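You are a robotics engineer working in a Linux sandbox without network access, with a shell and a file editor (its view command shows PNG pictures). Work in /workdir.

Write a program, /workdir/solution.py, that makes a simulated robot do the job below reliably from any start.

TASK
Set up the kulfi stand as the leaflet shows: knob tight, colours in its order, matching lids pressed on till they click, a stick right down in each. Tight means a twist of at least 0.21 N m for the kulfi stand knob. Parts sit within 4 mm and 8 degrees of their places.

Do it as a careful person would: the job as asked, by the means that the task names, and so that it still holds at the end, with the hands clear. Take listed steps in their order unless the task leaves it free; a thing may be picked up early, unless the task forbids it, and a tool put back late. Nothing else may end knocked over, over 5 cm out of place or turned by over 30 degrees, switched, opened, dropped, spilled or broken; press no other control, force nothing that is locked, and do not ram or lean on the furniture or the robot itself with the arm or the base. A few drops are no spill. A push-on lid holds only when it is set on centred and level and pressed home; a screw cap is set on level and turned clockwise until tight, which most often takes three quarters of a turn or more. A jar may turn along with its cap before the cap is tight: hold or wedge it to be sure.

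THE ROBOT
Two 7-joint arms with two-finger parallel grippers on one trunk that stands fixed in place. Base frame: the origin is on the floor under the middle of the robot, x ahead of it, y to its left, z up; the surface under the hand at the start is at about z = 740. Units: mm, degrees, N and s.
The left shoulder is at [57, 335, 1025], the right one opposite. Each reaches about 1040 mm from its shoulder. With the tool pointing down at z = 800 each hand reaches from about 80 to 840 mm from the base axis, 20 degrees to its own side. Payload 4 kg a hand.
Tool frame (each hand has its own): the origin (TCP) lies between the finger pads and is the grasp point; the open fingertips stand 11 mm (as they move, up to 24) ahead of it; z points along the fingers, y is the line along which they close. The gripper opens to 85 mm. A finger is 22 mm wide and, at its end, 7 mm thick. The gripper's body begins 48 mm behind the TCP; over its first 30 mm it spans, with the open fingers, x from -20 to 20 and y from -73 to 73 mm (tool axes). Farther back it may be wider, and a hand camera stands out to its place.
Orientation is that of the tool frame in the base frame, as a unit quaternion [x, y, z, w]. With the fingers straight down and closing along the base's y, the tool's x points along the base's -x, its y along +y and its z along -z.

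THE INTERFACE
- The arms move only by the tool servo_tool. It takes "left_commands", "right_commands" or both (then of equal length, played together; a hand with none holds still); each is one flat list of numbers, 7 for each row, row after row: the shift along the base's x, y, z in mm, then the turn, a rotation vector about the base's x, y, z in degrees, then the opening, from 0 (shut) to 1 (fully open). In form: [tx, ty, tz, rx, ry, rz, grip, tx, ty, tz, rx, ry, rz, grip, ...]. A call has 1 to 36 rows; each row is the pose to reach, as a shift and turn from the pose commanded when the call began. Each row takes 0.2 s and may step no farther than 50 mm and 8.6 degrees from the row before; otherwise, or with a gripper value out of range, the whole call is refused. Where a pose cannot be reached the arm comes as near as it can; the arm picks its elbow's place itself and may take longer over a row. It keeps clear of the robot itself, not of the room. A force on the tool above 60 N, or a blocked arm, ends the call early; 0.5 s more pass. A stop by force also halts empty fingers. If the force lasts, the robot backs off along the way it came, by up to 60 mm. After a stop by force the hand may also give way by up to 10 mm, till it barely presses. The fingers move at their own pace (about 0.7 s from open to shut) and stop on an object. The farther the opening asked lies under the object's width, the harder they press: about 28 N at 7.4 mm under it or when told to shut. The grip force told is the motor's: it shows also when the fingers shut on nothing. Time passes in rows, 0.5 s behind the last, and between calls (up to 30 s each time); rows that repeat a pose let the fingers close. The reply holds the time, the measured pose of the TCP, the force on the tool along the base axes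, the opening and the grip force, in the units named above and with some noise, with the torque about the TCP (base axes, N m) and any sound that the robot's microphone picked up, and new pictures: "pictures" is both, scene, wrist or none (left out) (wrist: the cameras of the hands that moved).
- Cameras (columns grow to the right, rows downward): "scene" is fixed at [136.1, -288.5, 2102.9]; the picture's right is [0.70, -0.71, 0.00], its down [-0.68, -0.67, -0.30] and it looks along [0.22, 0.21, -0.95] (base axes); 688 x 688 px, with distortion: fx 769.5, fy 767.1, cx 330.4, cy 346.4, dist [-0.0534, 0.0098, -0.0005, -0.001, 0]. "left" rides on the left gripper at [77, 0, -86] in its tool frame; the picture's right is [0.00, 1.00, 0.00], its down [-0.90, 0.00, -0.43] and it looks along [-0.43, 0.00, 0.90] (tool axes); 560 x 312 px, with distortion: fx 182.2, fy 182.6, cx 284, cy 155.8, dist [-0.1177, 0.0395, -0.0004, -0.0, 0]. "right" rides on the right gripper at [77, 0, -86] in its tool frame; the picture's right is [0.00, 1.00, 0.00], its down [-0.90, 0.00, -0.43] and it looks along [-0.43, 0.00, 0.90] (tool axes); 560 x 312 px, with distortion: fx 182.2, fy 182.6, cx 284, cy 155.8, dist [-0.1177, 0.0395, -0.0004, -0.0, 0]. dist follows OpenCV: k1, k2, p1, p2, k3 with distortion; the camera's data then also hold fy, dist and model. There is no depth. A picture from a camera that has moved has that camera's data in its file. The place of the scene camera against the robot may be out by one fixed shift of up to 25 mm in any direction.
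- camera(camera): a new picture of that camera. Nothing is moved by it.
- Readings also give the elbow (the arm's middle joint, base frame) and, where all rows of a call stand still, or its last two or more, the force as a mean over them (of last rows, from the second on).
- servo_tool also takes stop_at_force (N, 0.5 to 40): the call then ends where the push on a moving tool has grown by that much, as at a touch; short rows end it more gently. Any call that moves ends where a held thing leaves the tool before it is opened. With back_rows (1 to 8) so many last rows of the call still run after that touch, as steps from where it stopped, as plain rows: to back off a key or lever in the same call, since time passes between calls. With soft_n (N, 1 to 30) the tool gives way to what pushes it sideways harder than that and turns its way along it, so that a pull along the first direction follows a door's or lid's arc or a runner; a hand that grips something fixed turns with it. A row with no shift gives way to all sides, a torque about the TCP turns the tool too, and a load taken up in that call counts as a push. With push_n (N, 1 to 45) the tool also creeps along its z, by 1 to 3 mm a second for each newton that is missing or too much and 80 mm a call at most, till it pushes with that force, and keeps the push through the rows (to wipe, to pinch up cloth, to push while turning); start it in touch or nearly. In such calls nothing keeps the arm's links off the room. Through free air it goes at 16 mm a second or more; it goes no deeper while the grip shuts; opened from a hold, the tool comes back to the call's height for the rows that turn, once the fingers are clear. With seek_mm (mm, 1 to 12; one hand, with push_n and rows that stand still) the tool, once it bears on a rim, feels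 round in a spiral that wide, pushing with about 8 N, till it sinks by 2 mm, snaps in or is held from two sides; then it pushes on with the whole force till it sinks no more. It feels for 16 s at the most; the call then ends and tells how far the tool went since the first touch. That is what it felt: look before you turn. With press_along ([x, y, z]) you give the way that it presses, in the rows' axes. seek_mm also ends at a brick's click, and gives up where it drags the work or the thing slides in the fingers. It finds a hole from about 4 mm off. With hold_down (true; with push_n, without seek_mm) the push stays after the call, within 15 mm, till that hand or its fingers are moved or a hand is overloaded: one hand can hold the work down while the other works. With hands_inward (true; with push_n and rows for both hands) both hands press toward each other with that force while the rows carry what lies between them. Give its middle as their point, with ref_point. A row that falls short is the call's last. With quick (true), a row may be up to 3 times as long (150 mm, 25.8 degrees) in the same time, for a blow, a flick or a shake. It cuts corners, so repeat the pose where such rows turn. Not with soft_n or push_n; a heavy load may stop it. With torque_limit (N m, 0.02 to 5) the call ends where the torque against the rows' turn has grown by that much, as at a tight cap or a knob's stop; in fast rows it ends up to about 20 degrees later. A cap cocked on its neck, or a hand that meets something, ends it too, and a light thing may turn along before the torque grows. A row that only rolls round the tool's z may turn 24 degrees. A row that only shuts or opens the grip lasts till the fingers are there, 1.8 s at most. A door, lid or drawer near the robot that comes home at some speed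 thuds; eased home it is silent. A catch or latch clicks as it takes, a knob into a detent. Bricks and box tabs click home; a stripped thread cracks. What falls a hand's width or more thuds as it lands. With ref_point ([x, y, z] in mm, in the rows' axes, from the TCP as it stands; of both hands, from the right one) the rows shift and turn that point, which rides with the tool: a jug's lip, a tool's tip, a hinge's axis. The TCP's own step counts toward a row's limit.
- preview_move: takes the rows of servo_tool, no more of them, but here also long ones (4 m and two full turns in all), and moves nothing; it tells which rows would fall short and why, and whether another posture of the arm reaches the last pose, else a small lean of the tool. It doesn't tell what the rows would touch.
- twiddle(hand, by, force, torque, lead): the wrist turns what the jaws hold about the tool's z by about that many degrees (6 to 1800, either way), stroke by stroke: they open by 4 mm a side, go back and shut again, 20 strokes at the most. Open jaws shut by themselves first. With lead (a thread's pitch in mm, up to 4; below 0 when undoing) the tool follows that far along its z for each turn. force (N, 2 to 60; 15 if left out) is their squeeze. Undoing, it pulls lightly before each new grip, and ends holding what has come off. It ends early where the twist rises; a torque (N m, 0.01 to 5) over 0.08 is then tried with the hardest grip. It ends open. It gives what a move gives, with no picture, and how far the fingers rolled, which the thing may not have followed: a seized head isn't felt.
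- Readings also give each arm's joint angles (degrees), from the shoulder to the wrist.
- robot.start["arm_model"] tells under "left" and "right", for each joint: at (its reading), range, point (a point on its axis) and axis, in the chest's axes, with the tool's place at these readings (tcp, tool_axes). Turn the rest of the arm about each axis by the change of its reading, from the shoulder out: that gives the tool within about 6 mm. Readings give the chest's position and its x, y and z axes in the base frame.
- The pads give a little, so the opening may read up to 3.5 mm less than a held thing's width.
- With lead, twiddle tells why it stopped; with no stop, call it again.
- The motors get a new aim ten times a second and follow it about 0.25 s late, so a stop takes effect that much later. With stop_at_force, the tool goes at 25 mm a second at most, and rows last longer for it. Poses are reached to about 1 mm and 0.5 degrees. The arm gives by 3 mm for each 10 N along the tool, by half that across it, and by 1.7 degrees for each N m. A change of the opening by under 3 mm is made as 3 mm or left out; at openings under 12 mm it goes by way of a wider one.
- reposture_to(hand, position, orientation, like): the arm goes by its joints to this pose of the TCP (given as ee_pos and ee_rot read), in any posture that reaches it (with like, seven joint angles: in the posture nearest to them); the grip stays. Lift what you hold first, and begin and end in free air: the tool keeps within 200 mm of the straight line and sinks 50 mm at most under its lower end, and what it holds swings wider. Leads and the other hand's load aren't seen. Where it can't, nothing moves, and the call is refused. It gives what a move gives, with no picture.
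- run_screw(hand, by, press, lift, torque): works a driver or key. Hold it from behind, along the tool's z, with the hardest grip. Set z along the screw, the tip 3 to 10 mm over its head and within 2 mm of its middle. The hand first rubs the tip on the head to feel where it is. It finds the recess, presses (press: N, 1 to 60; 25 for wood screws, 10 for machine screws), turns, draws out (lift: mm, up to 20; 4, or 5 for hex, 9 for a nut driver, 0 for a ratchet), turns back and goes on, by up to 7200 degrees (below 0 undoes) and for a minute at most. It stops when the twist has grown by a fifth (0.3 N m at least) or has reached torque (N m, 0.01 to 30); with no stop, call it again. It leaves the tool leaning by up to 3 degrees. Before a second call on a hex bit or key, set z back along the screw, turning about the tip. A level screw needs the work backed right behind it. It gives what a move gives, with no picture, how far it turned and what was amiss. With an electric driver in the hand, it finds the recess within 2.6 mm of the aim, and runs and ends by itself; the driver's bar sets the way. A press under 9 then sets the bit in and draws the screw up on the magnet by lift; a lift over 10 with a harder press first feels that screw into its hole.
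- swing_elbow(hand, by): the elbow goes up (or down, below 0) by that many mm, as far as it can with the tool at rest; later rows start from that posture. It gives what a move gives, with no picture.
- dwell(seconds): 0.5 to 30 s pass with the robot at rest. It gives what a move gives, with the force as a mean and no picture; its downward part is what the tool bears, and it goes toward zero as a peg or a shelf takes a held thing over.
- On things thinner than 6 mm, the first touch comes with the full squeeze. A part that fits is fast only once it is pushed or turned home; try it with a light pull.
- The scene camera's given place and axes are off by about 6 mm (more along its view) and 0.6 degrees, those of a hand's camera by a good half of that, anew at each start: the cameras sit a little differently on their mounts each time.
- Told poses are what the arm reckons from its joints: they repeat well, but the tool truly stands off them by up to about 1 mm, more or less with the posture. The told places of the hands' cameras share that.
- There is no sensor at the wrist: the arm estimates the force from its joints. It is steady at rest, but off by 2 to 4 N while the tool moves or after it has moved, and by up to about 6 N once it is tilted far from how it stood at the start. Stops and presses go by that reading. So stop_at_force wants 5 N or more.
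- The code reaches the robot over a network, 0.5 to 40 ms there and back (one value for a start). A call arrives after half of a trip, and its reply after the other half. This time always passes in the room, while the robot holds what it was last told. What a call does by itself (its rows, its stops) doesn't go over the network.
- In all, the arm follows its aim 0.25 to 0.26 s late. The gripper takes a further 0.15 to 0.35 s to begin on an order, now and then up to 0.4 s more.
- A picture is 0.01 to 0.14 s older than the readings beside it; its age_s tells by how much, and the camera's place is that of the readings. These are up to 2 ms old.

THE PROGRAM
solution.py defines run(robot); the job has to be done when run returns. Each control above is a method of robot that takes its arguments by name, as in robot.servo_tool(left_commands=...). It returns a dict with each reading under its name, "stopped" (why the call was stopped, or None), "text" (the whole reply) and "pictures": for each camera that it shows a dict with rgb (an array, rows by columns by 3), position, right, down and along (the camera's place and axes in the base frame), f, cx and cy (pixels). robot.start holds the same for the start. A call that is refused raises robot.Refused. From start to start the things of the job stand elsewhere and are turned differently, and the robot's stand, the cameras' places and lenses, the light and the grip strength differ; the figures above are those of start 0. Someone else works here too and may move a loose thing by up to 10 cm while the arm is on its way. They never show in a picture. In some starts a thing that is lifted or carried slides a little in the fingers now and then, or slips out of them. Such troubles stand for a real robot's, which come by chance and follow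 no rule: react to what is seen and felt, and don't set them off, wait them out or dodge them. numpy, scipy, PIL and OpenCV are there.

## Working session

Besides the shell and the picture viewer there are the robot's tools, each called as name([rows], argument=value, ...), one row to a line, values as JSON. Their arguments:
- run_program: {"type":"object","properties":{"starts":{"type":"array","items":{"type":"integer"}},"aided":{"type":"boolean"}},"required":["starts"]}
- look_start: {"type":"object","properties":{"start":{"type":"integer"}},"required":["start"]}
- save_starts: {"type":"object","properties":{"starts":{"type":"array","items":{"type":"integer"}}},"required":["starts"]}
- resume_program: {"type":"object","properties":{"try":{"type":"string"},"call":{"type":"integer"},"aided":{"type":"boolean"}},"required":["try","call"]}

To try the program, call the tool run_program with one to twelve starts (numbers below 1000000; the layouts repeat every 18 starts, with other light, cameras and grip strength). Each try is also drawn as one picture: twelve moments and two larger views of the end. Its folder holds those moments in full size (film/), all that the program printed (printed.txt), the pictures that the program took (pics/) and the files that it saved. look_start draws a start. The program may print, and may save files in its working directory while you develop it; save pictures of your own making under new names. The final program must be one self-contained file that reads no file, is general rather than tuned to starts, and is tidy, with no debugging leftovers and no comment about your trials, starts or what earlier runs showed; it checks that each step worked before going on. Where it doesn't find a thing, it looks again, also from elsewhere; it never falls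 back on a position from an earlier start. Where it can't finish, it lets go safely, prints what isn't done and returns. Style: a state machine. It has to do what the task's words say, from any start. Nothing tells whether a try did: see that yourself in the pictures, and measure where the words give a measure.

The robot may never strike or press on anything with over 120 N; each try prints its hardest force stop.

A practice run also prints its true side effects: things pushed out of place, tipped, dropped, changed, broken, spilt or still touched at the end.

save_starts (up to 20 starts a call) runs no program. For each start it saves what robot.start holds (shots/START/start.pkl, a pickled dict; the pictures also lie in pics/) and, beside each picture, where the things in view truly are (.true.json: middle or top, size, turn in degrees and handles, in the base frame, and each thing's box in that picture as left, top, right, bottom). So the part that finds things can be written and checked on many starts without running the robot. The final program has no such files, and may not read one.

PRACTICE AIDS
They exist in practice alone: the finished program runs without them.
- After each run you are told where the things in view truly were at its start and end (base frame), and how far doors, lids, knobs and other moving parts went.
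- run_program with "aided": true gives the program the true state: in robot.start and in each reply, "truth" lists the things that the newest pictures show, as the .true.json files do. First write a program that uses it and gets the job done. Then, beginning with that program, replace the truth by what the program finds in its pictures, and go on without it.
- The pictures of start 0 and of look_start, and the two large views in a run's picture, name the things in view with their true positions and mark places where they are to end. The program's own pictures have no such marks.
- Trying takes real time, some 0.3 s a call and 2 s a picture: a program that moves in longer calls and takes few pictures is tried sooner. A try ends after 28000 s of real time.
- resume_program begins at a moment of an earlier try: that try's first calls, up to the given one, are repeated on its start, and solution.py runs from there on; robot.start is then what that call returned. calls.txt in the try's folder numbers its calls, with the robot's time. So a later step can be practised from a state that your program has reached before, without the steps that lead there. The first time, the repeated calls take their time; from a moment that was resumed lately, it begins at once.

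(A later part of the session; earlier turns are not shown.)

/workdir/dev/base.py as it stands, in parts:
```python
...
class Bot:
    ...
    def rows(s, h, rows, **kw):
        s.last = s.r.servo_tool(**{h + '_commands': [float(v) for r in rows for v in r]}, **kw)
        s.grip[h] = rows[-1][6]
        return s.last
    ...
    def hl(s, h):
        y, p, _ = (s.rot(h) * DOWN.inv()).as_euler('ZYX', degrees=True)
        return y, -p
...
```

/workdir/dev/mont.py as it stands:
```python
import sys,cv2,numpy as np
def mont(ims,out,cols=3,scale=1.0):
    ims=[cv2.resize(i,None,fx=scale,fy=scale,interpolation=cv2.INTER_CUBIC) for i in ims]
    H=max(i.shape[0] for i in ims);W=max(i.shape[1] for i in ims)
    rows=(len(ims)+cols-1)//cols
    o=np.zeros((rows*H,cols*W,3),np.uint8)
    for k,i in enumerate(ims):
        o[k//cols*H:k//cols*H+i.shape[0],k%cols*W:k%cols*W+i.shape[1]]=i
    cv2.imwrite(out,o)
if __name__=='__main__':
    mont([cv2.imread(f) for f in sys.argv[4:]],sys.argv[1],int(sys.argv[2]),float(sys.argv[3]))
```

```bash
        """Takes a loose part that suits the slot."""
        for _ in range(PATIENCE):
            things = [thing for thing in self.loose if (thing.kind, thing.look) == (kind, look)]
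            if kind is STICK:
                things = sorted(things, key=lambda stick: np.linalg.norm(stick.foot - self.stand.foot))[:1]
            hand, hold, heading = self.plan(things, slot)
            thing, poise = hold.thing, kind.bite + 22
            self.use(hand)
            self.travel(hold.pose_for(thing.foot, heading).raised(poise), max(kind.width + 14, 24))
            moved = self.look_again(thing, 120)
            if moved == math.inf:
                self.travel(self.vantage(thing.foot, hand.pose, 330))
                if self.look_again(thing, 160) == math.inf:
                    raise Trouble(f'the {kind.name} is not where it was')
            if moved > 10:
                continue
            if hand.place[2] - hold.pose_for(thing.foot, heading).place[2] > poise + 15:
                hand.follow(hold.pose_for(thing.foot, heading).raised(poise))
                if self.look_again(thing, 0) > 6:
                    continue
            if self.grasp(hold, heading):
                return
        raise Trouble(f'the {kind.name} could not be taken')

    def grasp(self, hold, heading):
        """Lowers the fingers round the thing and shuts them; tells whether they have it."""
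        hand, thing, opening = self.hand, hold.thing, self.hand.opening
        goal = hold.pose_for(thing.foot, heading)
        if np.linalg.norm((goal.place - hand.place)[:2]) > 2.5:
            hand.follow(goal.at_least(hand.place[2]))
        left = hand.feel_down(goal, slack=1.5)
        note('grasp', 'left', left, 'err', hand.place - goal.place)  # DEV
        if left < 2.5 and np.linalg.norm(goal.place - hand.place) < 5:
            hand.grip(0)
            note('shut', hand.width, hand.reading('gripper_force'), hand.place - goal.place)  # DEV
            if abs(hand.width - thing.kind.width) < 3.5:
                back = hand.turn.inv()
                self.hold = Hold(thing, back.apply(thing.foot - hand.place) * (1, 0, 1), back * yawed(thing.yaw))
                self.loose.remove(thing)
                self.measure_hold(dry=True)  # DEV
                return True
            hand.grip(opening)
        hand.follow(hand.pose.raised(thing.kind.bite + 22))
        return False

    def check_hold(self):
        if self.hold and abs(self.hand.width - self.hold.thing.kind.width) > 3.5:
            name, self.hold = self.hold.thing.kind.name, None
            raise Trouble(f'the {name} slipped out of the fingers')

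    def measure_hold(self, dry=False):
        """Looks how the thing sits in the fingers now; gives a view in which it is marked as hiding."""
        hand, hold, view = self.hand, self.hold, self.hand.view()
        kind = hold.thing.kind
        turn = hand.turn * hold.turn
        pinch = hand.place + hand.turn.apply(hold.foot) + turn.apply(kind.pinch * UP)
        fit = fit_outline([view], hull_points(kind.profile) - kind.pinch * UP, hold.thing.look, pinch, turn,
                          shift=(1.5, 0.3, 1.5), tilt=(0.4, 1.5, 0), frame=hand.turn)
        note('hold', kind.name, 'dry' if dry else '', 'sup', fit.support, 'g', fit.growth, 'shift', hand.turn.inv().apply(fit.place - pinch), 'tilt', hand.turn.inv().apply((fit.turn * turn.inv()).as_rotvec(degrees=True)), 'w', hand.width)  # DEV
        if fit.support > 0.5 and not dry and kind in (PLATE, MOULD, LID):
            foot = fit.place - fit.turn.apply(kind.pinch * UP)
            self.hold = Hold(hold.thing, hand.turn.inv().apply(foot - hand.place), hand.turn.inv() * fit.turn)
        view.hide(hand.place + hand.turn.apply(self.hold.points))
        return view

    def bring_over(self, slot, support):
        """Carries the held part to the stand, and looks for what it is set on; gives its foot and heading."""
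        kind = self.hold.thing.kind
        for distance in (200, 200, 300, 200):
            heading, seat = self.easiest_heading(slot), self.seat(kind, slot)
            self.travel(self.vantage(seat * (1, 1, 0) + (TABLE + kind.entry) * UP, self.hold.pose_for(seat, heading), distance))
            view = self.measure_hold() if kind is not STICK else self.view()
            foot = self.locate_built(support, slot, view) if support else None
            if foot is not None:
                return foot + (kind.seat - support.seat) * UP, heading
            if self.locate_stand(view) < 10 and not support:
                return self.seat(kind, slot), heading
        raise Trouble(f'the place for the {kind.name} is not in sight')

    def set_down(self, foot, heading):
        """Lowers the held part till it touches; gives how far its foot stays over the given one."""
        hand, kind = self.hand, self.hold.thing.kind
        goal = self.hold.pose_for(foot, heading)
        self.travel(goal)
        hand.follow(goal.raised(TABLE + kind.entry + 8 - foot[2]))
        if np.linalg.norm((hand.place - goal.place)[:2]) > 4:
            raise Trouble(f'the place for the {kind.name} is out of reach')
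        note('poise err', (hand.place - goal.place)[:2]); self.measure_hold(dry=True)  # DEV
        left = hand.feel_down(goal.raised(-8), slack=10.5) - 8
        note('set down', kind.name, 'left', left, 'err', (hand.place - goal.place)[:2], 'F', hand.reading('ft_force'), hand.reply['stopped'] is not None)  # DEV
        self.check_hold()
        return left

    def let_go(self):
        """Opens the fingers and lifts them off the part."""
        hand, kind = self.hand, self.hold.thing.kind
        hand.grip(max(kind.width + 9, 24))
        self.hold = None
        hand.follow(hand.pose.raised(kind.bite + 45))

    def put_back(self):
        """Sets what the hand holds down where it was taken from."""
        thing, heading = self.hold.thing, self.hand.pose.heading
        self.loose.append(thing)
        costs = self.awkwardness(self.hand, self.hold, thing.foot, thing.kind.width + 9, self.posts(without=thing))
        goal = self.hold.pose_for(thing.foot, HEADINGS[(costs + np.abs(HEADINGS - heading) / 200).argmin()])
        self.travel(goal)
        self.hand.feel_down(goal.raised(-15), slack=18)
        self.let_go()

    # The states

    def look_round(self):
        """Pictures of the whole table, from the scene camera and from both hands."""
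        self.travel(self.hand.rest)
        scene = View(self.robot.camera(camera='scene')['pictures']['scene'], self.scene_camera)
        seen = find_discs([scene], grid(np.array([550, 100, TABLE]), 300, 450, 5))
        ahead = (self.stand.foot if self.stand else seen.get(STAND, (560,)))[0] - 140
        views = []
        for hand in self.hands:
            self.use(hand)
            for aside in (330, 60):
                self.travel(Pose(np.array([ahead, aside * hand.side, 1080]), 0, 20))
                views.append(self.view())
            if hand not in self.stand_for:
                self.calibrate(views[-1])
        return scene, seen, views

    def calibrate(self, view):
        """Corrects the working hand's camera on the bare stand, seen from four sides."""
        hand = self.hand
        foot = self.stand.foot if self.stand else find_discs([view], grid(np.array([550, 0, TABLE]), 250, 250, 5)).get(STAND)
        if foot is None:
            raise Trouble('the stand is not in sight')
        views = [view]
        for swing, back in ((-95 * hand.side, 30), (0, 70), (95 * hand.side, 30)):
            heading = hand.azimuth(foot) + swing
            self.travel(Pose(foot + 175 * UP - back * bearing(heading), heading))
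            views.append(self.view())
        fit = fit_outline(views, hull_points(STAND.profile), 'light', foot, shift=(20, 20, 1), reach=8, camera=hand.camera)
        note('calibrate', hand.name, fit.support, fit.growth, fit.place, hand.camera.correction)  # DEV
        if fit.support < 0.8:
            self.stand = None
            hand.camera.correct(np.zeros(6))
            raise Trouble('the stand did not keep its place')
        foot = fit.place * (1, 1, 0) + TABLE * UP
        self.stand = Thing(STAND, 'light', foot, pattern_yaw(views, foot, ((TABLE + 10, 15.5), (TABLE + 10, 18))))
        self.stand_for[hand] = replace(self.stand)

    def survey(self):
        for hand in self.hands:
            hand.unfold()
        scene, seen, views = self.look_round()
        if not self.order:
            orders = Counter(filter(None, map(read_leaflet, views + [scene])))
            note('leaflet', orders)  # DEV
            if not orders:
                raise Trouble('the leaflet is not legible')
            self.order = orders.most_common(1)[0][0]
        measured = find_discs(views, grid(self.stand.foot + (0, 100, 0), 300, 450, 5))
        if len(seen) == len(measured) == 2 and not self.done:
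            align(scene, *([fit_outline(pictures, hull_points(kind.profile), 'light', feet[kind]).place for kind in (STAND, PLATE)]
                           for pictures, feet in (([scene], seen), (views, measured))))
        self.take_stock(views + [scene] * bool(self.scene_camera.correction.any()))

    def set_plate(self):
        self.fetch(PLATE, 'light')
        hand, known = self.hand, self.stand_for[self.hand]
        pose = self.hold.pose_for(self.seat(PLATE), hand.pose.heading)
        aside = bearing(pose.heading + 90)
        aside *= np.sign(aside @ (hand.place - self.stand.foot))
        self.travel(self.vantage(self.stand.foot + 180 * aside, pose, 250))
        self.locate_stand(self.measure_hold())
        if np.linalg.norm(self.stand.foot - known.foot) < 4:
            self.stand = replace(known)
        held_yaw = (attitude(pose.heading, self.hold.lean) * self.hold.turn).as_euler('ZYX', degrees=True)[0]
        if abs(self.set_down(self.seat(PLATE), pose.heading + wrap(self.stand.yaw - held_yaw, 60))) > 3:
            raise Trouble('the plate did not go down on the post')
        self.let_go()
        self.done.add((PLATE, None))
        self.locate_stand(self.view())

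    def set_knob(self):
        self.fetch(KNOB, 'dark')
        foot, heading = self.bring_over(None, None)
        if abs(self.set_down(foot + (THREAD_START - KNOB.seat) * UP, heading)) > 3:
            raise Trouble('the knob did not go on the stud')
        self.screw_tight()
        self.let_go()
        self.done.add((KNOB, None))
        self.locate_stand(self.view())

    def screw_tight(self):
        """Turns the knob clockwise, stroke by stroke. It is pressed meanwhile, so that the stand stays put."""
        hand, push = self.hand, 9 * GIVE
        ahead = hand.azimuth(hand.place)
        for _ in range(16):
            hand.send([[0, 0, 0, 0, 0, 0, 0], [0, 0, -push, 0, 0, 0, 0]])
            slack = hand.reading('moment')[2]
            turns = np.arange(12, hand.pose.heading - ahead + 135, 12)
            hand.send([[0, 0, -THREAD_PITCH * turn / 360, 0, 0, -turn, 0] for turn in turns], torque_limit=0.4)
            note('stroke', hand.pose.heading - ahead, hand.place, 'F', hand.reading('ft_force'), 'M', slack, hand.reading('moment')[2], 'w', hand.width, hand.reply['stopped'] is not None)  # DEV
            twists = [hand.reading('moment')[2]]
            while len(twists) < 6 and twists[-1] > 0.3:
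                hand.send([[0, 0, 0, 0, 0, -turn, 0] for turn in (2, 4, 4, 4)])
                twists.append(hand.reading('moment')[2])
                note('nudge', twists[-1], hand.reading('ft_force'), hand.width, hand.reply.get('heard'))  # DEV
                if min(twists[-2:]) > TIGHT:
                    hand.send([[0, 0, push, 0, 0, 0, 0]])
                    return
            opening = KNOB.width + 10
            back = np.linspace(0, ahead + 130 - hand.pose.heading, 14)
            hand.send([[0, 0, push, 0, 0, 0, 0]] + [[0, 0, push, 0, 0, turn, opening] for turn in back])
        raise Trouble('the knob does not come tight')

    def open_slots(self, kind):
        return [slot for slot in SLOTS if (kind, slot) not in self.done]

    def farthest_slot(self, kind):
        shoulder = self.hands[0].shoulder
        return max(self.open_slots(kind), key=lambda slot: np.linalg.norm(self.seat(kind, slot) - shoulder))

    def set_mould(self):
        slot = self.open_slots(MOULD)[0]
        self.fetch(MOULD, self.order[slot], slot)
        if abs(self.set_down(*self.bring_over(slot, None))) > 4:
            raise Trouble('the mould did not go down in its hole')
        self.let_go()
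        if self.locate_built(MOULD, slot, self.view()) is None:
            raise Trouble('the mould is not in its hole')
        self.done.add((MOULD, slot))

    def set_lid(self):
        slot = self.farthest_slot(LID)
        self.fetch(LID, self.order[slot], slot)
        hand = self.hand
        if not -2 < self.set_down(*self.bring_over(slot, MOULD)) < 5:
            raise Trouble('the lid did not go over its mould')
        clicked = hand.press(20)
        note('press', clicked, hand.place, hand.width, hand.reply.get('heard'))  # DEV
        self.let_go()
        foot = self.locate_built(LID, slot, self.view())
        if foot is None:
            raise Trouble('the lid is not on its mould')
        if not (clicked or self.press_home(foot)):
            raise Trouble('the lid did not click')
        self.done.add((LID, slot))

    def press_home(self, foot):
        """Presses a lid with the fingertips, on both sides of its collar; tells whether it clicked."""
        hand = self.hand
        top = Pose(foot + (LID.height + tip_reach(26)) * UP, hand.pose.heading)
        hand.follow(top.raised(14), opening=26)
        hand.feel_down(top.raised(-6), slack=10)
        clicked = 'snap' in str(hand.reply.get('heard')) or hand.press(24) or hand.press(36)
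        note('press home', clicked, hand.place - top.place)  # DEV
        hand.follow(top.raised(40))
        return clicked

    def measure_tip(self):
        """Holds the stick against the bare table, and looks where its tip is."""
        hand, hold = self.hand, self.hold
        sight = hand.turn.apply(hold.foot - hand.camera.place)
        midway = (hold.thing.foot + self.stand.foot) / 2 * (1, 1, 0) + (OVER_ALL + 50) * UP
        spots = grid(midway, 160, 160, 20)
        rays = spots[:, None] + np.linspace(0, 160, 9)[:, None] * sight / -sight[2]
        pose = hold.pose_for(spots, hand.pose.heading)
        costs = (np.linalg.norm(spots - midway, axis=1) / 10 - np.minimum(clearance(rays, self.posts()), 35)
                 + 2 * hand.strain(pose.place, pose.turn.apply(UP)))
        self.travel(replace(pose, place=pose.place[costs.argmin()]))
        view, axis = hand.view(), hold.turn.apply(UP)
        pinch = hold.foot + STICK.pinch * axis
        pixel = find_tip(view, *(hand.place + hand.turn.apply([pinch, hold.foot])))
        if pixel is None:
            note('tip', 'NOT SEEN')  # DEV
            return
        level = (hand.place + hand.turn.apply(hold.foot))[2]
        tip = view.onto_level(pixel, level)[0] - STICK.radius * bearing(hand.pose.heading)
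        tip = hand.turn.inv().apply(tip - hand.place)
        note('tip', tip - hold.foot, 'world', hand.place + hand.turn.apply(tip), 'hand', hand.place)  # DEV
        self.hold = Hold(hold.thing, tip, Rotation.align_vectors([pinch - tip], [axis])[0] * hold.turn)

    def set_stick(self):
        slot = self.farthest_slot(STICK)
        self.fetch(STICK, 'wood', slot)
        hand = self.hand
        self.measure_tip()
        foot, heading = self.bring_over(slot, LID)
        self.travel(self.hold.pose_for(foot, heading))
        lid = self.locate_built(LID, slot, self.view())
        foot = foot if lid is None else lid + (STICK.seat - LID.seat) * UP
        left = self.set_down(foot, heading)
        if left > 60:
            hand.send([[0, 0, 0, 0, 0, 0, 0]] * 3, push_n=8, seek_mm=4, press_along=[0, 0, -1])
            note('seek', hand.place, hand.reply['text'][-400:])  # DEV
            goal = self.hold.pose_for(foot, heading)
            left = hand.feel_down(replace(hand.pose, place=hand.place * (1, 1, 0) + (goal.place[2] - 8) * UP), slack=10.5) - 8
            note('after seek', left)  # DEV
        if abs(left) > 4:
            raise Trouble('the stick did not go right down')
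        hand.press(8)
        self.let_go()
        self.view()  # DEV
        self.done.add((STICK, slot))

    def inspect(self):
        return State.DONE

    def recover(self):
        if self.hold:
            self.put_back()
        return State.SURVEY

    def finish(self):
        try:
            if self.hold:
                self.put_back()
            self.travel(self.hand.rest)
        except (Trouble, self.robot.Refused) as trouble:
            print(f'clearing the hands: {trouble}')
        missing = [kind.name if slot is None else f'{kind.name} {slot + 1}' for kind, slot in STEPS if (kind, slot) not in self.done]
        print('not done: ' + ', '.join(missing) if missing else 'the kulfi stand is set up')


def run(robot):
    Job(robot).run()
EOF
cat > devtail.py <<'EOF'


import pickle, time, traceback
np.set_printoptions(precision=2, suppress=True, linewidth=250)
LOG, NOTES, CLOCK = [], [], [0.0, 0]


def note(*a):
    NOTES.append('%6.1f #%d ' % tuple(CLOCK) + ' '.join('%.2f' % x if isinstance(x, (float, np.floating)) else str(x) for x in a))


class Logged:
    def __init__(s, robot):
        s.robot, s.start, s.Refused = robot, robot.start, robot.Refused
        LOG.append(('start', {}, s.strip(robot.start)))

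    def strip(s, r):
        r = dict(r)
        r['pictures'] = {c: {k: v for k, v in p.items() if k != 'rgb'} for c, p in (r.get('pictures') or {}).items()}
        return r

    def __getattr__(s, name):
        def call(**kw):
            CLOCK[1] += 1
            try:
                r = getattr(s.robot, name)(**kw)
            except s.Refused as e:
                LOG.append((name, kw, str(e))); note('REFUSED', e); raise
            LOG.append((name, kw, s.strip(r)))
            CLOCK[0] = r.get('time', CLOCK[0])
            odd = {k: v for k, v in r.items() if not k.startswith(('left_', 'right_', 'chest', 'pictures', 'text', 'time', 'stopped', 'truth')) and 'joints allow' not in k}
            if odd: note('  !', str(odd)[:200])
            if r.get('stopped') and 'as much as was asked' not in r['stopped'] and 'amount asked' not in r['stopped']: note('  STOP', r['stopped'][:200])
            return r
        return call


def run(robot):
    shown = print
    def both(*a):
        note('PRINT', *a); shown('%.0f' % CLOCK[0], *a)
    globals()['print'] = both
    try:
        Job(Logged(robot)).run()
    except Exception:
        note(traceback.format_exc()); shown(traceback.format_exc()[-700:])
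    finally:
        globals()['print'] = shown
        if not getattr(robot, 'replaying', False):
            pickle.dump(LOG, open('log.pkl', 'wb'))
            open('notes.txt', 'w').write('\n'.join(NOTES) + '\n')
EOF
cat > build.py <<'EOF'
import sys,re
src=''.join(open('/workdir/dev/'+f).read() for f in ('p1.py','p2.py','p3.py'))
if len(sys.argv)>1 and sys.argv[1]=='final':
    src=''.join(l for l in src.splitlines(True) if not l.rstrip().endswith('# DEV'))
else:
    src+=open('/workdir/dev/devtail.py').read()
open('/workdir/solution.py','w').write(src)
open('/workdir/dev/sol.py','w').write(src)
print(len(src.splitlines()),'lines')
EOF
python build.py; python -c "import sol"; python -m pyflakes sol.py 2>&1 | head
```

```text
1299 lines
python3.13: No module named pyflakes
```

run_program(starts=[18,24], aided=true)

```text
start 18: the program ran to its end; ended at 382 s after 163 calls; force stops 0; side effects: none; picture: runs/012_start18/film.png
truly, at the start (base frame, mm): kulfi stand middle [540.0, -43.0, 780.0], turned -93.0 degrees; holed kulfi plate middle [541.0, 195.0, 748.0], turned -96.0 degrees; filled kulfi mould middle [353.0, 32.0, 782.0], turned 2.0 degrees; kulfi stick middle [679.0, -265.0, 813.0], turned -118.0 degrees; filled kulfi mould middle [452.0, 352.0, 782.0], turned 150.0 degrees; kulfi stick middle [662.0, -302.0, 813.0], turned -118.0 degrees; filled kulfi mould middle [279.0, 263.0, 782.0], turned 107.0 degrees; kulfi stick middle [642.0, -336.0, 813.0], turned -118.0 degrees; filled kulfi mould middle [352.0, 270.0, 782.0], turned 136.0 degrees; kulfi stick middle [624.0, -373.0, 813.0], turned -118.0 degrees; filled kulfi mould middle [320.0, 168.0, 782.0], turned 44.0 degrees; kulfi stick middle [605.0, -408.0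, 813.0], turned -118.0 degrees; filled kulfi mould middle [395.0, 139.0, 782.0], turned 69.0 degrees; kulfi stick middle [585.0, -442.0, 813.0], turned -118.0 degrees; kulfi stand knob middle [391.0, -119.0, 753.0], turned -119.0 degrees; kulfi mould lid middle [343.0, -427.0, 749.0], turned -40.0 degrees
truly, at the end (base frame, mm): kulfi stand middle [541.0, -43.0, 780.0], turned -89.0 degrees; holed kulfi plate middle [541.0, -43.0, 800.0], turned -84.0 degrees; filled kulfi mould middle [353.0, 32.0, 782.0], turned 2.0 degrees; kulfi stick middle [679.0, -265.0, 813.0], turned -118.0 degrees; filled kulfi mould middle [452.0, 352.0, 782.0], turned 150.0 degrees; kulfi stick middle [662.0, -302.0, 813.0], turned -118.0 degrees; filled kulfi mould middle [279.0, 263.0, 782.0], turned 107.0 degrees; kulfi stick middle [642.0, -336.0, 813.0], turned -118.0 degrees; filled kulfi mould middle [352.0, 270.0, 782.0], turned 136.0 degrees; kulfi stick middle [624.0, -373.0, 813.0], turned -118.0 degrees; filled kulfi mould middle [320.0, 168.0, 782.0], turned 44.0 degrees; kulfi stick middle [605.0, -408.0, 813.0], turned -118.0 degrees; filled kulfi mould middle [395.0, 139.0, 782.0], turned 69.0 degrees; kulfi stick middle [585.0, -442.0, 813.0], turned -118.0 degrees; kulfi stand knob middle [541.0, -43.0, 821.0], turned -138.0 degrees; kulfi mould lid middle [343.0, -427.0, 749.0], turned -40.0 degrees
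274 knob: the knob does not come tight
278 recover: the knob slipped out of the fingers
314 knob: the knob is not where it was
346 knob: the knob is not where it was
378 knob: the knob is not where it was
382 not done: knob, mould 1, mould 2, mould 3, mould 4, mould 5, mould 6, lid 1, lid 2, lid 3, lid 4, lid 5, lid 6, stick 1, stick 2, stick 3, stick 4, stick 5, stick 6

start 24: the program ran to its end; ended at 234 s after 178 calls; force stops 0; side effects: none; picture: runs/012_start24/film.png
truly, at the start (base frame, mm): kulfi stand middle [563.0, -74.0, 780.0], turned -94.0 degrees; holed kulfi plate middle [613.0, 226.0, 748.0], turned -136.0 degrees; filled kulfi mould middle [355.0, -76.0, 782.0], turned -96.0 degrees; kulfi stick middle [675.0, -219.0, 813.0], turned -74.0 degrees; filled kulfi mould middle [398.0, 149.0, 782.0], turned 69.0 degrees; kulfi stick middle [688.0, -258.0, 813.0], turned -74.0 degrees; filled kulfi mould middle [378.0, 235.0, 782.0], turned -11.0 degrees; kulfi stick middle [697.0, -296.0, 813.0], turned -74.0 degrees; filled kulfi mould middle [444.0, 217.0, 782.0], turned -90.0 degrees; kulfi stick middle [710.0, -335.0, 813.0], turned -74.0 degrees; filled kulfi mould middle [415.0, 51.0, 782.0], turned -109.0 degrees; kulfi stick middle [720.0, -374.0, 813.0], turned -74.0 degrees; filled kulfi mould middle [569.0, 59.0, 782.0], turned -89.0 degrees; kulfi stick middle [729.0, -412.0, 813.0], turned -74.0 degrees; kulfi stand knob middle [421.0, -93.0, 753.0], turned -143.0 degrees; kulfi mould lid middle [398.0, -400.0, 749.0], turned 105.0 degrees
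truly, at the end (base frame, mm): kulfi stand middle [563.0, -74.0, 780.0], turned -94.0 degrees; holed kulfi plate middle [563.0, -75.0, 800.0], turned -154.0 degrees; filled kulfi mould middle [355.0, -76.0, 782.0], turned -96.0 degrees; kulfi stick middle [675.0, -219.0, 813.0], turned -74.0 degrees; filled kulfi mould middle [398.0, 149.0, 782.0], turned 69.0 degrees; kulfi stick middle [688.0, -258.0, 813.0], turned -74.0 degrees; filled kulfi mould middle [378.0, 235.0, 782.0], turned -11.0 degrees; kulfi stick middle [697.0, -296.0, 813.0], turned -74.0 degrees; filled kulfi mould middle [444.0, 217.0, 782.0], turned -90.0 degrees; kulfi stick middle [710.0, -335.0, 813.0], turned -74.0 degrees; filled kulfi mould middle [415.0, 51.0, 782.0], turned -109.0 degrees; kulfi stick middle [720.0, -374.0, 813.0], turned -74.0 degrees; filled kulfi mould middle [569.0, 59.0, 782.0], turned -89.0 degrees; kulfi stick middle [729.0, -412.0, 813.0], turned -74.0 degrees; kulfi stand knob middle [421.0, -93.0, 753.0], turned -143.0 degrees; kulfi mould lid middle [398.0, -400.0, 749.0], turned 105.0 degrees
90 knob: the knob could not be taken
125 knob: the knob could not be taken
160 knob: the knob could not be taken
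195 knob: the knob could not be taken
229 knob: the knob could not be taken
234 not done: knob, mould 1, mould 2, mould 3, mould 4, mould 5, mould 6, lid 1, lid 2, lid 3, lid 4, lid 5, lid 6, stick 1, stick 2, stick 3, stick 4, stick 5, stick 6
```

```bash
cd /workdir/runs; cut -c1-220 012_start18/notes.txt | head -120
```

```text
cut: 012_start18/notes.txt: No such file or directory
```

```bash
cd /workdir/runs; cut -c1-220 012_start24/notes.txt | head -60; ls 012_start24/pics | head -50 | tr '\n' ' '
```

```text
000_left.json 000_left.png 000_right.json 000_right.png 000_scene.json 000_scene.png 006_scene.json 006_scene.png 008_right.json 008_right.png 010_right.json 010_right.png 013_right.json 013_right.png 015_right.json 015_right.png 018_right.json 018_right.png 022_left.json 022_left.png 024_left.json 024_left.png 027_left.json 027_left.png 029_left.json 029_left.png 032_left.json 032_left.png 035_left.json 035_left.png 037_left.json 037_left.png 041_left.json 041_left.png 043_left.json 043_left.png 047_left.json 047_left.png 052_left.json 052_left.png 054_left.json 054_left.png 056_left.json 056_left.png 058_left.json 058_left.png 061_left.json 061_left.png 063_left.json 063_left.png cut: 012_start24/notes.txt: No such file or directory
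```

```bash
cd /workdir/runs; ls -la 012_start24 012_start18; cat 012_start24/printed.txt; ls /workdir
```

```text
012_start18:
total 1160
drwxr-xr-x  4 agent agent    4096 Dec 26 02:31 .
drwxr-xr-x 28 agent agent    4096 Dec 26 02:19 ..
-rw-r--r--  1 agent agent    3416 Jan  1  1970 calls.txt
drwxr-xr-x  2 agent agent    4096 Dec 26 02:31 film
-rw-r--r--  1 agent agent 1094715 Jan  1  1970 film.png
drwxr-xr-x  2 agent agent    4096 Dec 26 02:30 pics
-rw-r--r--  1 agent agent     374 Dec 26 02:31 printed.txt
-rw-r--r--  1 agent agent   63872 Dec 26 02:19 solution.py

012_start24:
total 1152
drwxr-xr-x  4 agent agent    4096 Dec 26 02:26 .
drwxr-xr-x 28 agent agent    4096 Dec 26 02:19 ..
-rw-r--r--  1 agent agent    3633 Jan  1  1970 calls.txt
drwxr-xr-x  2 agent agent    4096 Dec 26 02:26 film
-rw-r--r--  1 agent agent 1087183 Jan  1  1970 film.png
drwxr-xr-x  2 agent agent    4096 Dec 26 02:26 pics
-rw-r--r--  1 agent agent     358 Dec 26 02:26 printed.txt
-rw-r--r--  1 agent agent   63872 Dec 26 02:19 solution.py
90 knob: the knob could not be taken
125 knob: the knob could not be taken
160 knob: the knob could not be taken
195 knob: the knob could not be taken
229 knob: the knob could not be taken
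234 not done: knob, mould 1, mould 2, mould 3, mould 4, mould 5, mould 6, lid 1, lid 2, lid 3, lid 4, lid 5, lid 6, stick 1, stick 2, stick 3, stick 4, stick 5, stick 6
dev
pics
runs
shots
solution.py
start0
v
```

```bash
cd /workdir/dev; sed -i "s/if not getattr(robot, 'replaying', False):/if not globals().get('REPLAYING'):/" devtail.py; cd ../runs/012_start24; sed -n 30,66p calls.txt | tr '\n' ';'; cat pics/054_left.json; python ../../dev/mont.py /workdir/v/a.png 3 1.0 pics/0{35,37,41,43,47,52,54,56,58}_left.png
```

```text
30 64.5 s servo_tool;31 66.2 s servo_tool;32 66.2 s camera;33 69.1 s servo_tool;34 69.1 s camera;35 71.4 s servo_tool;36 72.5 s servo_tool;37 72.5 s camera;38 75.3 s servo_tool;39 76.4 s servo_tool;40 77.7 s servo_tool;41 77.7 s camera;42 79.4 s servo_tool;43 79.4 s camera;44 80.7 s servo_tool;45 80.7 s camera;46 82.5 s servo_tool;47 82.5 s camera;48 83.8 s servo_tool;49 83.8 s camera;50 85.5 s servo_tool;51 85.5 s camera;52 86.9 s servo_tool;53 86.9 s camera;54 88.6 s servo_tool;55 88.6 s camera;56 90.0 s servo_tool;57 90.0 s camera;58 91.2 s reposture_to;59 94.8 s reposture_to;60 95.7 s servo_tool;61 95.7 s camera;62 96.8 s servo_tool;63 98.9 s servo_tool;64 98.9 s camera;65 101.2 s servo_tool;66 101.2 s camera;{"position": [489.4, -131.7, 961.0], "right": [-0.4981, -0.8671, 0.0045], "down": [-0.7802, 0.4504, 0.434], "along": [-0.3784, 0.2126, -0.9009], "f": 182.2, "cx": 284.0, "cy": 155.8, "fy": 182.6, "dist": [-0.1177, 0.0395, -0.0004, -0.0, 0], "model": "radial", "age_s": 0.037}
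```

View /workdir/v/a.png

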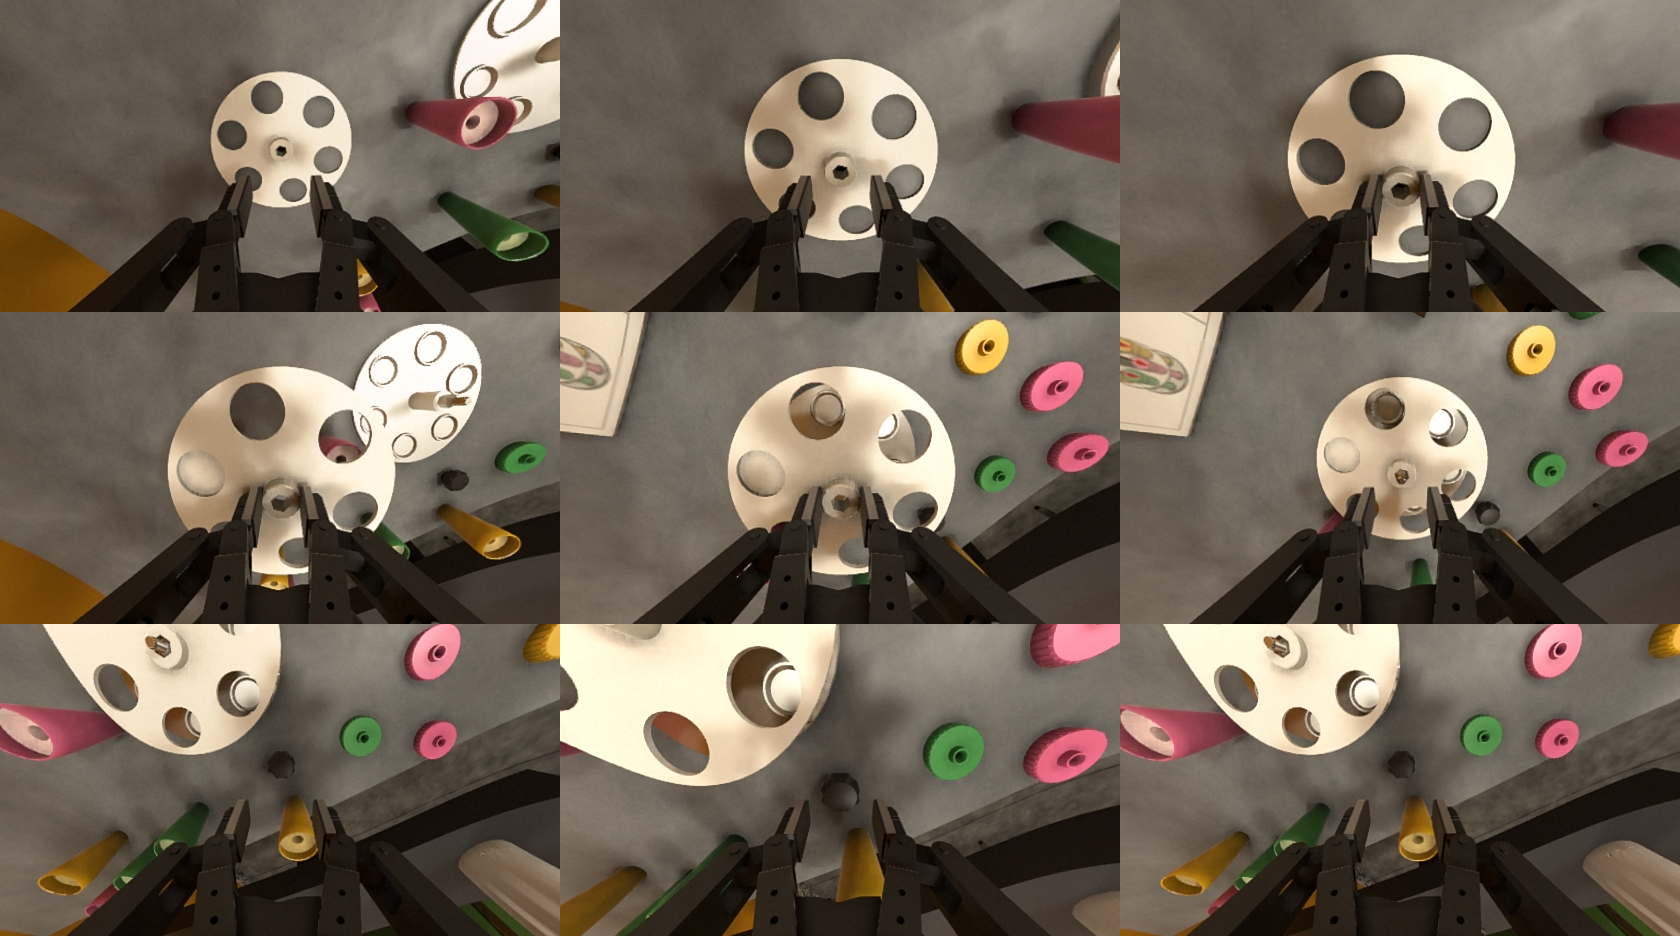

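```bash
cd /workdir/runs/012_start18; sed -n 44,112p calls.txt | awk '{printf "%s:%s ",$1,$2}'; ls film
```

```text
44:80.2 45:80.2 46:82.0 47:82.0 48:83.3 49:83.3 50:85.6 51:87.4 52:87.4 53:90.8 54:90.8 55:92.3 56:93.2 57:93.2 58:95.1 59:96.0 60:98.5 61:103.7 62:105.0 63:109.9 64:115.4 65:116.7 66:121.6 67:127.4 68:128.7 69:133.7 70:139.3 71:140.8 72:146.5 73:152.1 74:153.6 75:158.5 76:164.1 77:165.4 78:170.4 79:176.1 80:177.6 81:182.4 82:188.1 83:189.4 84:194.1 85:198.1 86:200.1 87:201.0 88:204.9 89:206.6 90:208.0 91:212.1 92:213.6 93:218.5 94:224.3 95:225.8 96:230.7 97:236.5 98:238.0 99:242.9 100:248.9 101:250.8 102:255.9 103:261.9 104:263.4 105:268.3 106:274.2 107:278.5 108:279.8 109:285.6 110:286.5 111:286.5 112:287.6 00_0s.png
01_25s.png
02_45s.png
03_71s.png
04_87s.png
05_115s.png
06_139s.png
07_188s.png
08_224s.png
09_286s.png
10_320s.png
11_382s.png
```

View /workdir/runs/012_start18/film.png

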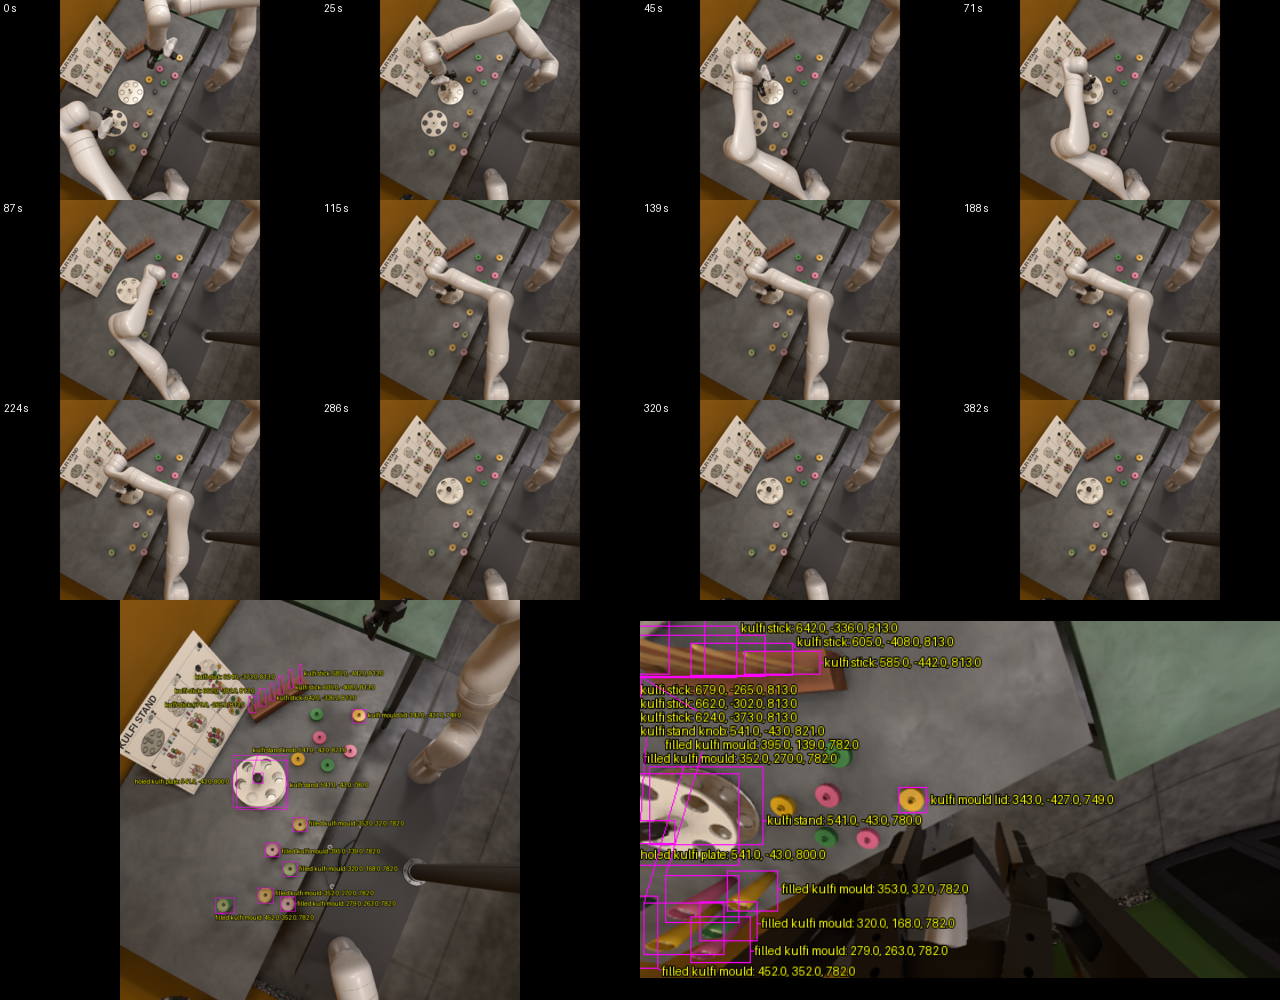

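```bash
cd /workdir/dev; cat > e8.py <<'EOF'
def run(robot):
    b = Bot(robot); h = 'left'
    robot.camera(camera='left')
    def sh(tag):
        l = b.last
        print(tag, 't=%.1f' % l['time'], 'hd %.1f' % b.hl(h)[0], l[h + '_ee_pos'], 'F', l[h + '_ft_force'], 'M', l[h + '_moment'], 'w', l[h + '_gripper_width'], [(t['name'][-5:], t['yaw']) for t in l['truth'] if 'stand' in t['name'] or 'plate' in t['name']], l['stopped'], l.get('heard', ''))
    def R(rows, **kw): b.rows(h, rows, **kw)
    push = 6.75; o = 41.4 / 85
    for rep in range(3):
        R([[0] * 7, [0, 0, -push, 0, 0, 0, 0]]); sh('press')
        R([[0, 0, -1.25 * a / 360, 0, 0, -a, 0] for a in range(12, 230, 12)], torque_limit=.4); sh('stroke')
        if rep == 0: print(b.last['text'])
        if b.last['stopped']:
            R([[0] * 7] * 3); sh('still')
            for i in range(7):
                R([[0, 0, 0, 0, 0, -a, 0] for a in (2, 4, 4, 4)]); sh('nudge')
        R([[0, 0, 0, 0, 0, 0, o]] * 3); sh('open')
        back = 90 - b.hl(h)[0]
        R([[0, 0, push, 0, 0, back * k / 12, o] for k in range(1, 13)]); sh('back')
EOF
cat base.py e8.py > ../solution.py
```

```text
(no output)
```

resume_program(try="012_start18", call=82, aided=true)

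```text
start 18: the program crashed; ended at 206 s after 13 calls; force stops 0; side effects: none; picture: runs/013_start18/film.png
truly, at the start (base frame, mm): kulfi stand middle [540.0, -43.0, 780.0], turned -93.0 degrees; holed kulfi plate middle [541.0, 195.0, 748.0], turned -96.0 degrees; filled kulfi mould middle [353.0, 32.0, 782.0], turned 2.0 degrees; kulfi stick middle [679.0, -265.0, 813.0], turned -118.0 degrees; filled kulfi mould middle [452.0, 352.0, 782.0], turned 150.0 degrees; kulfi stick middle [662.0, -302.0, 813.0], turned -118.0 degrees; filled kulfi mould middle [279.0, 263.0, 782.0], turned 107.0 degrees; kulfi stick middle [642.0, -336.0, 813.0], turned -118.0 degrees; filled kulfi mould middle [352.0, 270.0, 782.0], turned 136.0 degrees; kulfi stick middle [624.0, -373.0, 813.0], turned -118.0 degrees; filled kulfi mould middle [320.0, 168.0, 782.0], turned 44.0 degrees; kulfi stick middle [605.0, -408.0, 813.0], turned -118.0 degrees; filled kulfi mould middle [395.0, 139.0, 782.0], turned 69.0 degrees; kulfi stick middle [585.0, -442.0, 813.0], turned -118.0 degrees; kulfi stand knob middle [391.0, -119.0, 753.0], turned -119.0 degrees; kulfi mould lid middle [343.0, -427.0, 749.0], turned -40.0 degrees
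truly, at the end (base frame, mm): kulfi stand middle [541.0, -43.0, 780.0], turned -116.0 degrees; holed kulfi plate middle [541.0, -43.0, 800.0], turned -111.0 degrees; filled kulfi mould middle [353.0, 32.0, 782.0], turned 2.0 degrees; kulfi stick middle [679.0, -265.0, 813.0], turned -118.0 degrees; filled kulfi mould middle [452.0, 352.0, 782.0], turned 150.0 degrees; kulfi stick middle [662.0, -302.0, 813.0], turned -118.0 degrees; filled kulfi mould middle [279.0, 263.0, 782.0], turned 107.0 degrees; kulfi stick middle [642.0, -336.0, 813.0], turned -118.0 degrees; filled kulfi mould middle [352.0, 270.0, 782.0], turned 136.0 degrees; kulfi stick middle [624.0, -373.0, 813.0], turned -118.0 degrees; filled kulfi mould middle [320.0, 168.0, 782.0], turned 44.0 degrees; kulfi stick middle [605.0, -408.0, 813.0], turned -118.0 degrees; filled kulfi mould middle [395.0, 139.0, 782.0], turned 69.0 degrees; kulfi stick middle [585.0, -442.0, 813.0], turned -118.0 degrees; kulfi stand knob middle [541.0, -43.0, 821.0], turned -161.0 degrees; kulfi mould lid middle [343.0, -427.0, 749.0], turned -40.0 degrees
y the amount asked; the commanded pose is now the measured one
still t=195.2 hd -65.7 [540.7, -42.5, 841.0] F [3.5, 2.5, 0.6] M [-0.08, 0.65, -0.23] w 30.1 [('stand', -92.0), ('plate', -87.0), (' knob', -133.0)] None 
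nudge t=196.5 hd -69.5 [540.5, -43.1, 841.0] F [3.7, 2.9, 0.8] M [-0.42, 0.57, 0.03] w 30.1 [('stand', -95.0), ('plate', -90.0), (' knob', -137.0)] None 
nudge t=197.9 hd -73.6 [540.4, -43.4, 841.0] F [-0.4, 0.8, 1.3] M [-0.17, 0.28, 0.06] w 30.1 [('stand', -98.0), ('plate', -93.0), (' knob', -141.0)] None 
nudge t=199.2 hd -77.5 [540.9, -42.8, 841.0] F [2.6, 1.6, 0.0] M [-0.06, 0.21, 0.02] w 30.1 [('stand', -102.0), ('plate', -97.0), (' knob', -145.0)] None 
nudge t=200.5 hd -81.7 [540.7, -43.0, 841.0] F [2.9, 1.1, 1.5] M [-0.4, 0.65, 0.05] w 30.1 [('stand', -105.0), ('plate', -100.0), (' knob', -149.0)] None 
nudge t=201.8 hd -85.5 [541.0, -42.9, 840.9] F [1.1, 1.5, 1.7] M [-0.16, 0.28, -0.01] w 30.1 [('stand', -108.0), ('plate', -103.0), (' knob', -153.0)] None 
nudge t=203.1 hd -89.5 [540.8, -42.9, 840.9] F [1.3, 0.6, 0.6] M [-0.26, 0.13, 0.04] w 30.1 [('stand', -112.0), ('plate', -107.0), (' knob', -157.0)] None 
nudge t=204.4 hd -93.7 [540.6, -42.7, 841.0] F [0.8, 2.5, 1.3] M [-0.37, 0.05, 0.09] w 30.1 [('stand', -116.0), ('plate', -111.0), (' knob', -161.0)] None 
open t=205.9 hd -93.7 [540.7, -42.6, 841.0] F [1.6, 1.3, 0.8] M [-0.13, 0.2, -0.02] w 41.6 [('stand', -116.0), ('plate', -111.0), (' knob', -161.0)] None 
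Traceback (most recent call last):
  File "solution.py", line 81, in run
    R([[0, 0, push, 0, 0, back * k / 12, o] for k in range(1, 13)]); sh('back')
    ~^^^^^^^^^^^^^^^^^^^^^^^^^^^^^^^^^^^^^^^^^^^^^^^^^^^^^^^^^^^^^^
  File "solution.py", line 69, in R
    def R(rows, **kw): b.rows(h, rows, **kw)
                       ~~~~~~^^^^^^^^^^^^^^^
  File "solution.py", line 21, in rows
    s.last = s.r.servo_tool(**{h + '_commands': [float(v) for r in rows for v in r]}, **kw)
             ~~~~~~~~~~~~~~^^^^^^^^^^^^^^^^^^^^^^^^^^^^^^^^^^^^^^^^^^^^^^^^^^^^^^^^^^^^^^^^
Refused: row 1 steps farther than a row can; nothing moved
```

```bash
cd /workdir/runs; head -30 013_start18/printed.txt | cut -c1-600
```

```text
press t=189.4 hd 91.9 [540.2, -42.9, 842.8] F [-1.5, 3.6, 11.7] M [-0.19, 0.26, -0.19] w 31.1 [('stand', -93.0), ('plate', -88.0), (' knob', 30.0)] None 
stroke t=194.1 hd -65.8 [540.7, -42.5, 841.0] F [3.3, 2.4, 1.7] M [-0.07, 0.65, -0.26] w 30.1 [('stand', -92.0), ('plate', -87.0), (' knob', -134.0)] stopped in row 14 (left hand): the torque grew by the amount asked; the commanded pose is now the measured one 
time: 194.1
left_ee_pos: [540.7, -42.5, 841.0]
left_ee_rot: [0.84, -0.543, -0.003, -0.001]
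left_ft_force: [3.3, 2.4, 1.7]
left_moment: [-0.07, 0.65, -0.26]
left_gripper_width: 30.1
left_gripper_force: 33.9
left_joint angles: [55.5, 55.1, 39.7, 65.9, -33.6, 70.2, 48.6]
left_elbow: [263.1, 48.1, 1262.0]
right_ee_pos: [380.4, -559.6, 1020.4]
right_ee_rot: [0.965, -0.261, 0.0, 0.001]
right_ft_force: [1.1, 1.4, 0.6]
right_moment: [-0.07, 0.17, 0.07]
right_gripper_width: 85.1
right_gripper_force: 0.0
right_joint angles: [-17.9, 13.5, 22.5, 96.6, -5.4, 70.9, 11.5]
right_elbow: [154.0, -367.0, 1432.8]
left joints allow a turn about the tool's z of: [170.0, -240.0]
chest position: [0.2, 0.0, 1024.7]
chest axes: [[1.0, 0.0, 0.0], [0.0, 1.0, 0.0], [0.0, 0.0, 1.0]]
stopped in row 14 (left hand): the torque grew by the amount asked; the commanded pose is now the measured one
still t=195.2 hd -65.7 [540.7, -42.5, 841.0] F [3.5, 2.5, 0.6] M [-0.08, 0.65, -0.23] w 30.1 [('stand', -92.0), ('plate', -87.0), (' knob', -133.0)] None 
nudge t=196.5 hd -69.5 [540.5, -43.1, 841.0] F [3.7, 2.9, 0.8] M [-0.42, 0.57, 0.03] w 30.1 [('stand', -95.0), ('plate', -90.0), (' knob', -137.0)] None 
nudge t=197.9 hd -73.6 [540.4, -43.4, 841.0] F [-0.4, 0.8, 1.3] M [-0.17, 0.28, 0.06] w 30.1 [('stand', -98.0), ('plate', -93.0), (' knob', -141.0)] None 
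nudge t=199.2 hd -77.5 [540.9, -42.8, 841.0] F [2.6, 1.6, 0.0] M [-0.06, 0.21, 0.02] w 30.1 [('stand', -102.0), ('plate', -97.0), (' knob', -145.0)] None 
nudge t=200.5 hd -81.7 [540.7, -43.0, 841.0] F [2.9, 1.1, 1.5] M [-0.4, 0.65, 0.05] w 30.1 [('stand', -105.0), ('plate', -100.0), (' knob', -149.0)] None 
nudge t=201.8 hd -85.5 [541.0, -42.9, 840.9] F [1.1, 1.5, 1.7] M [-0.16, 0.28, -0.01] w 30.1 [('stand', -108.0), ('plate', -103.0), (' knob', -153.0)] None 
nudge t=203.1 hd -89.5 [540.8, -42.9, 840.9] F [1.3, 0.6, 0.6] M [-0.26, 0.13, 0.04] w 30.1 [('stand', -112.0), ('plate', -107.0), (' knob', -157.0)] None 
```

```bash
cd /workdir/runs/012_start18; ls pics/*left.png | tr '\n' ' '; python ../../dev/mont.py /workdir/v/a.png 3 1.0 $(ls pics/*left.png | sed -n 6,17p)
```

```text
pics/000_left.png pics/022_left.png pics/024_left.png pics/027_left.png pics/029_left.png pics/032_left.png pics/035_left.png pics/037_left.png pics/041_left.png pics/043_left.png pics/047_left.png pics/052_left.png pics/054_left.png pics/056_left.png pics/059_left.png pics/061_left.png pics/065_left.png pics/067_left.png pics/071_left.png pics/150_left.png pics/152_left.png pics/169_left.png pics/171_left.png pics/188_left.png pics/190_left.png 
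```

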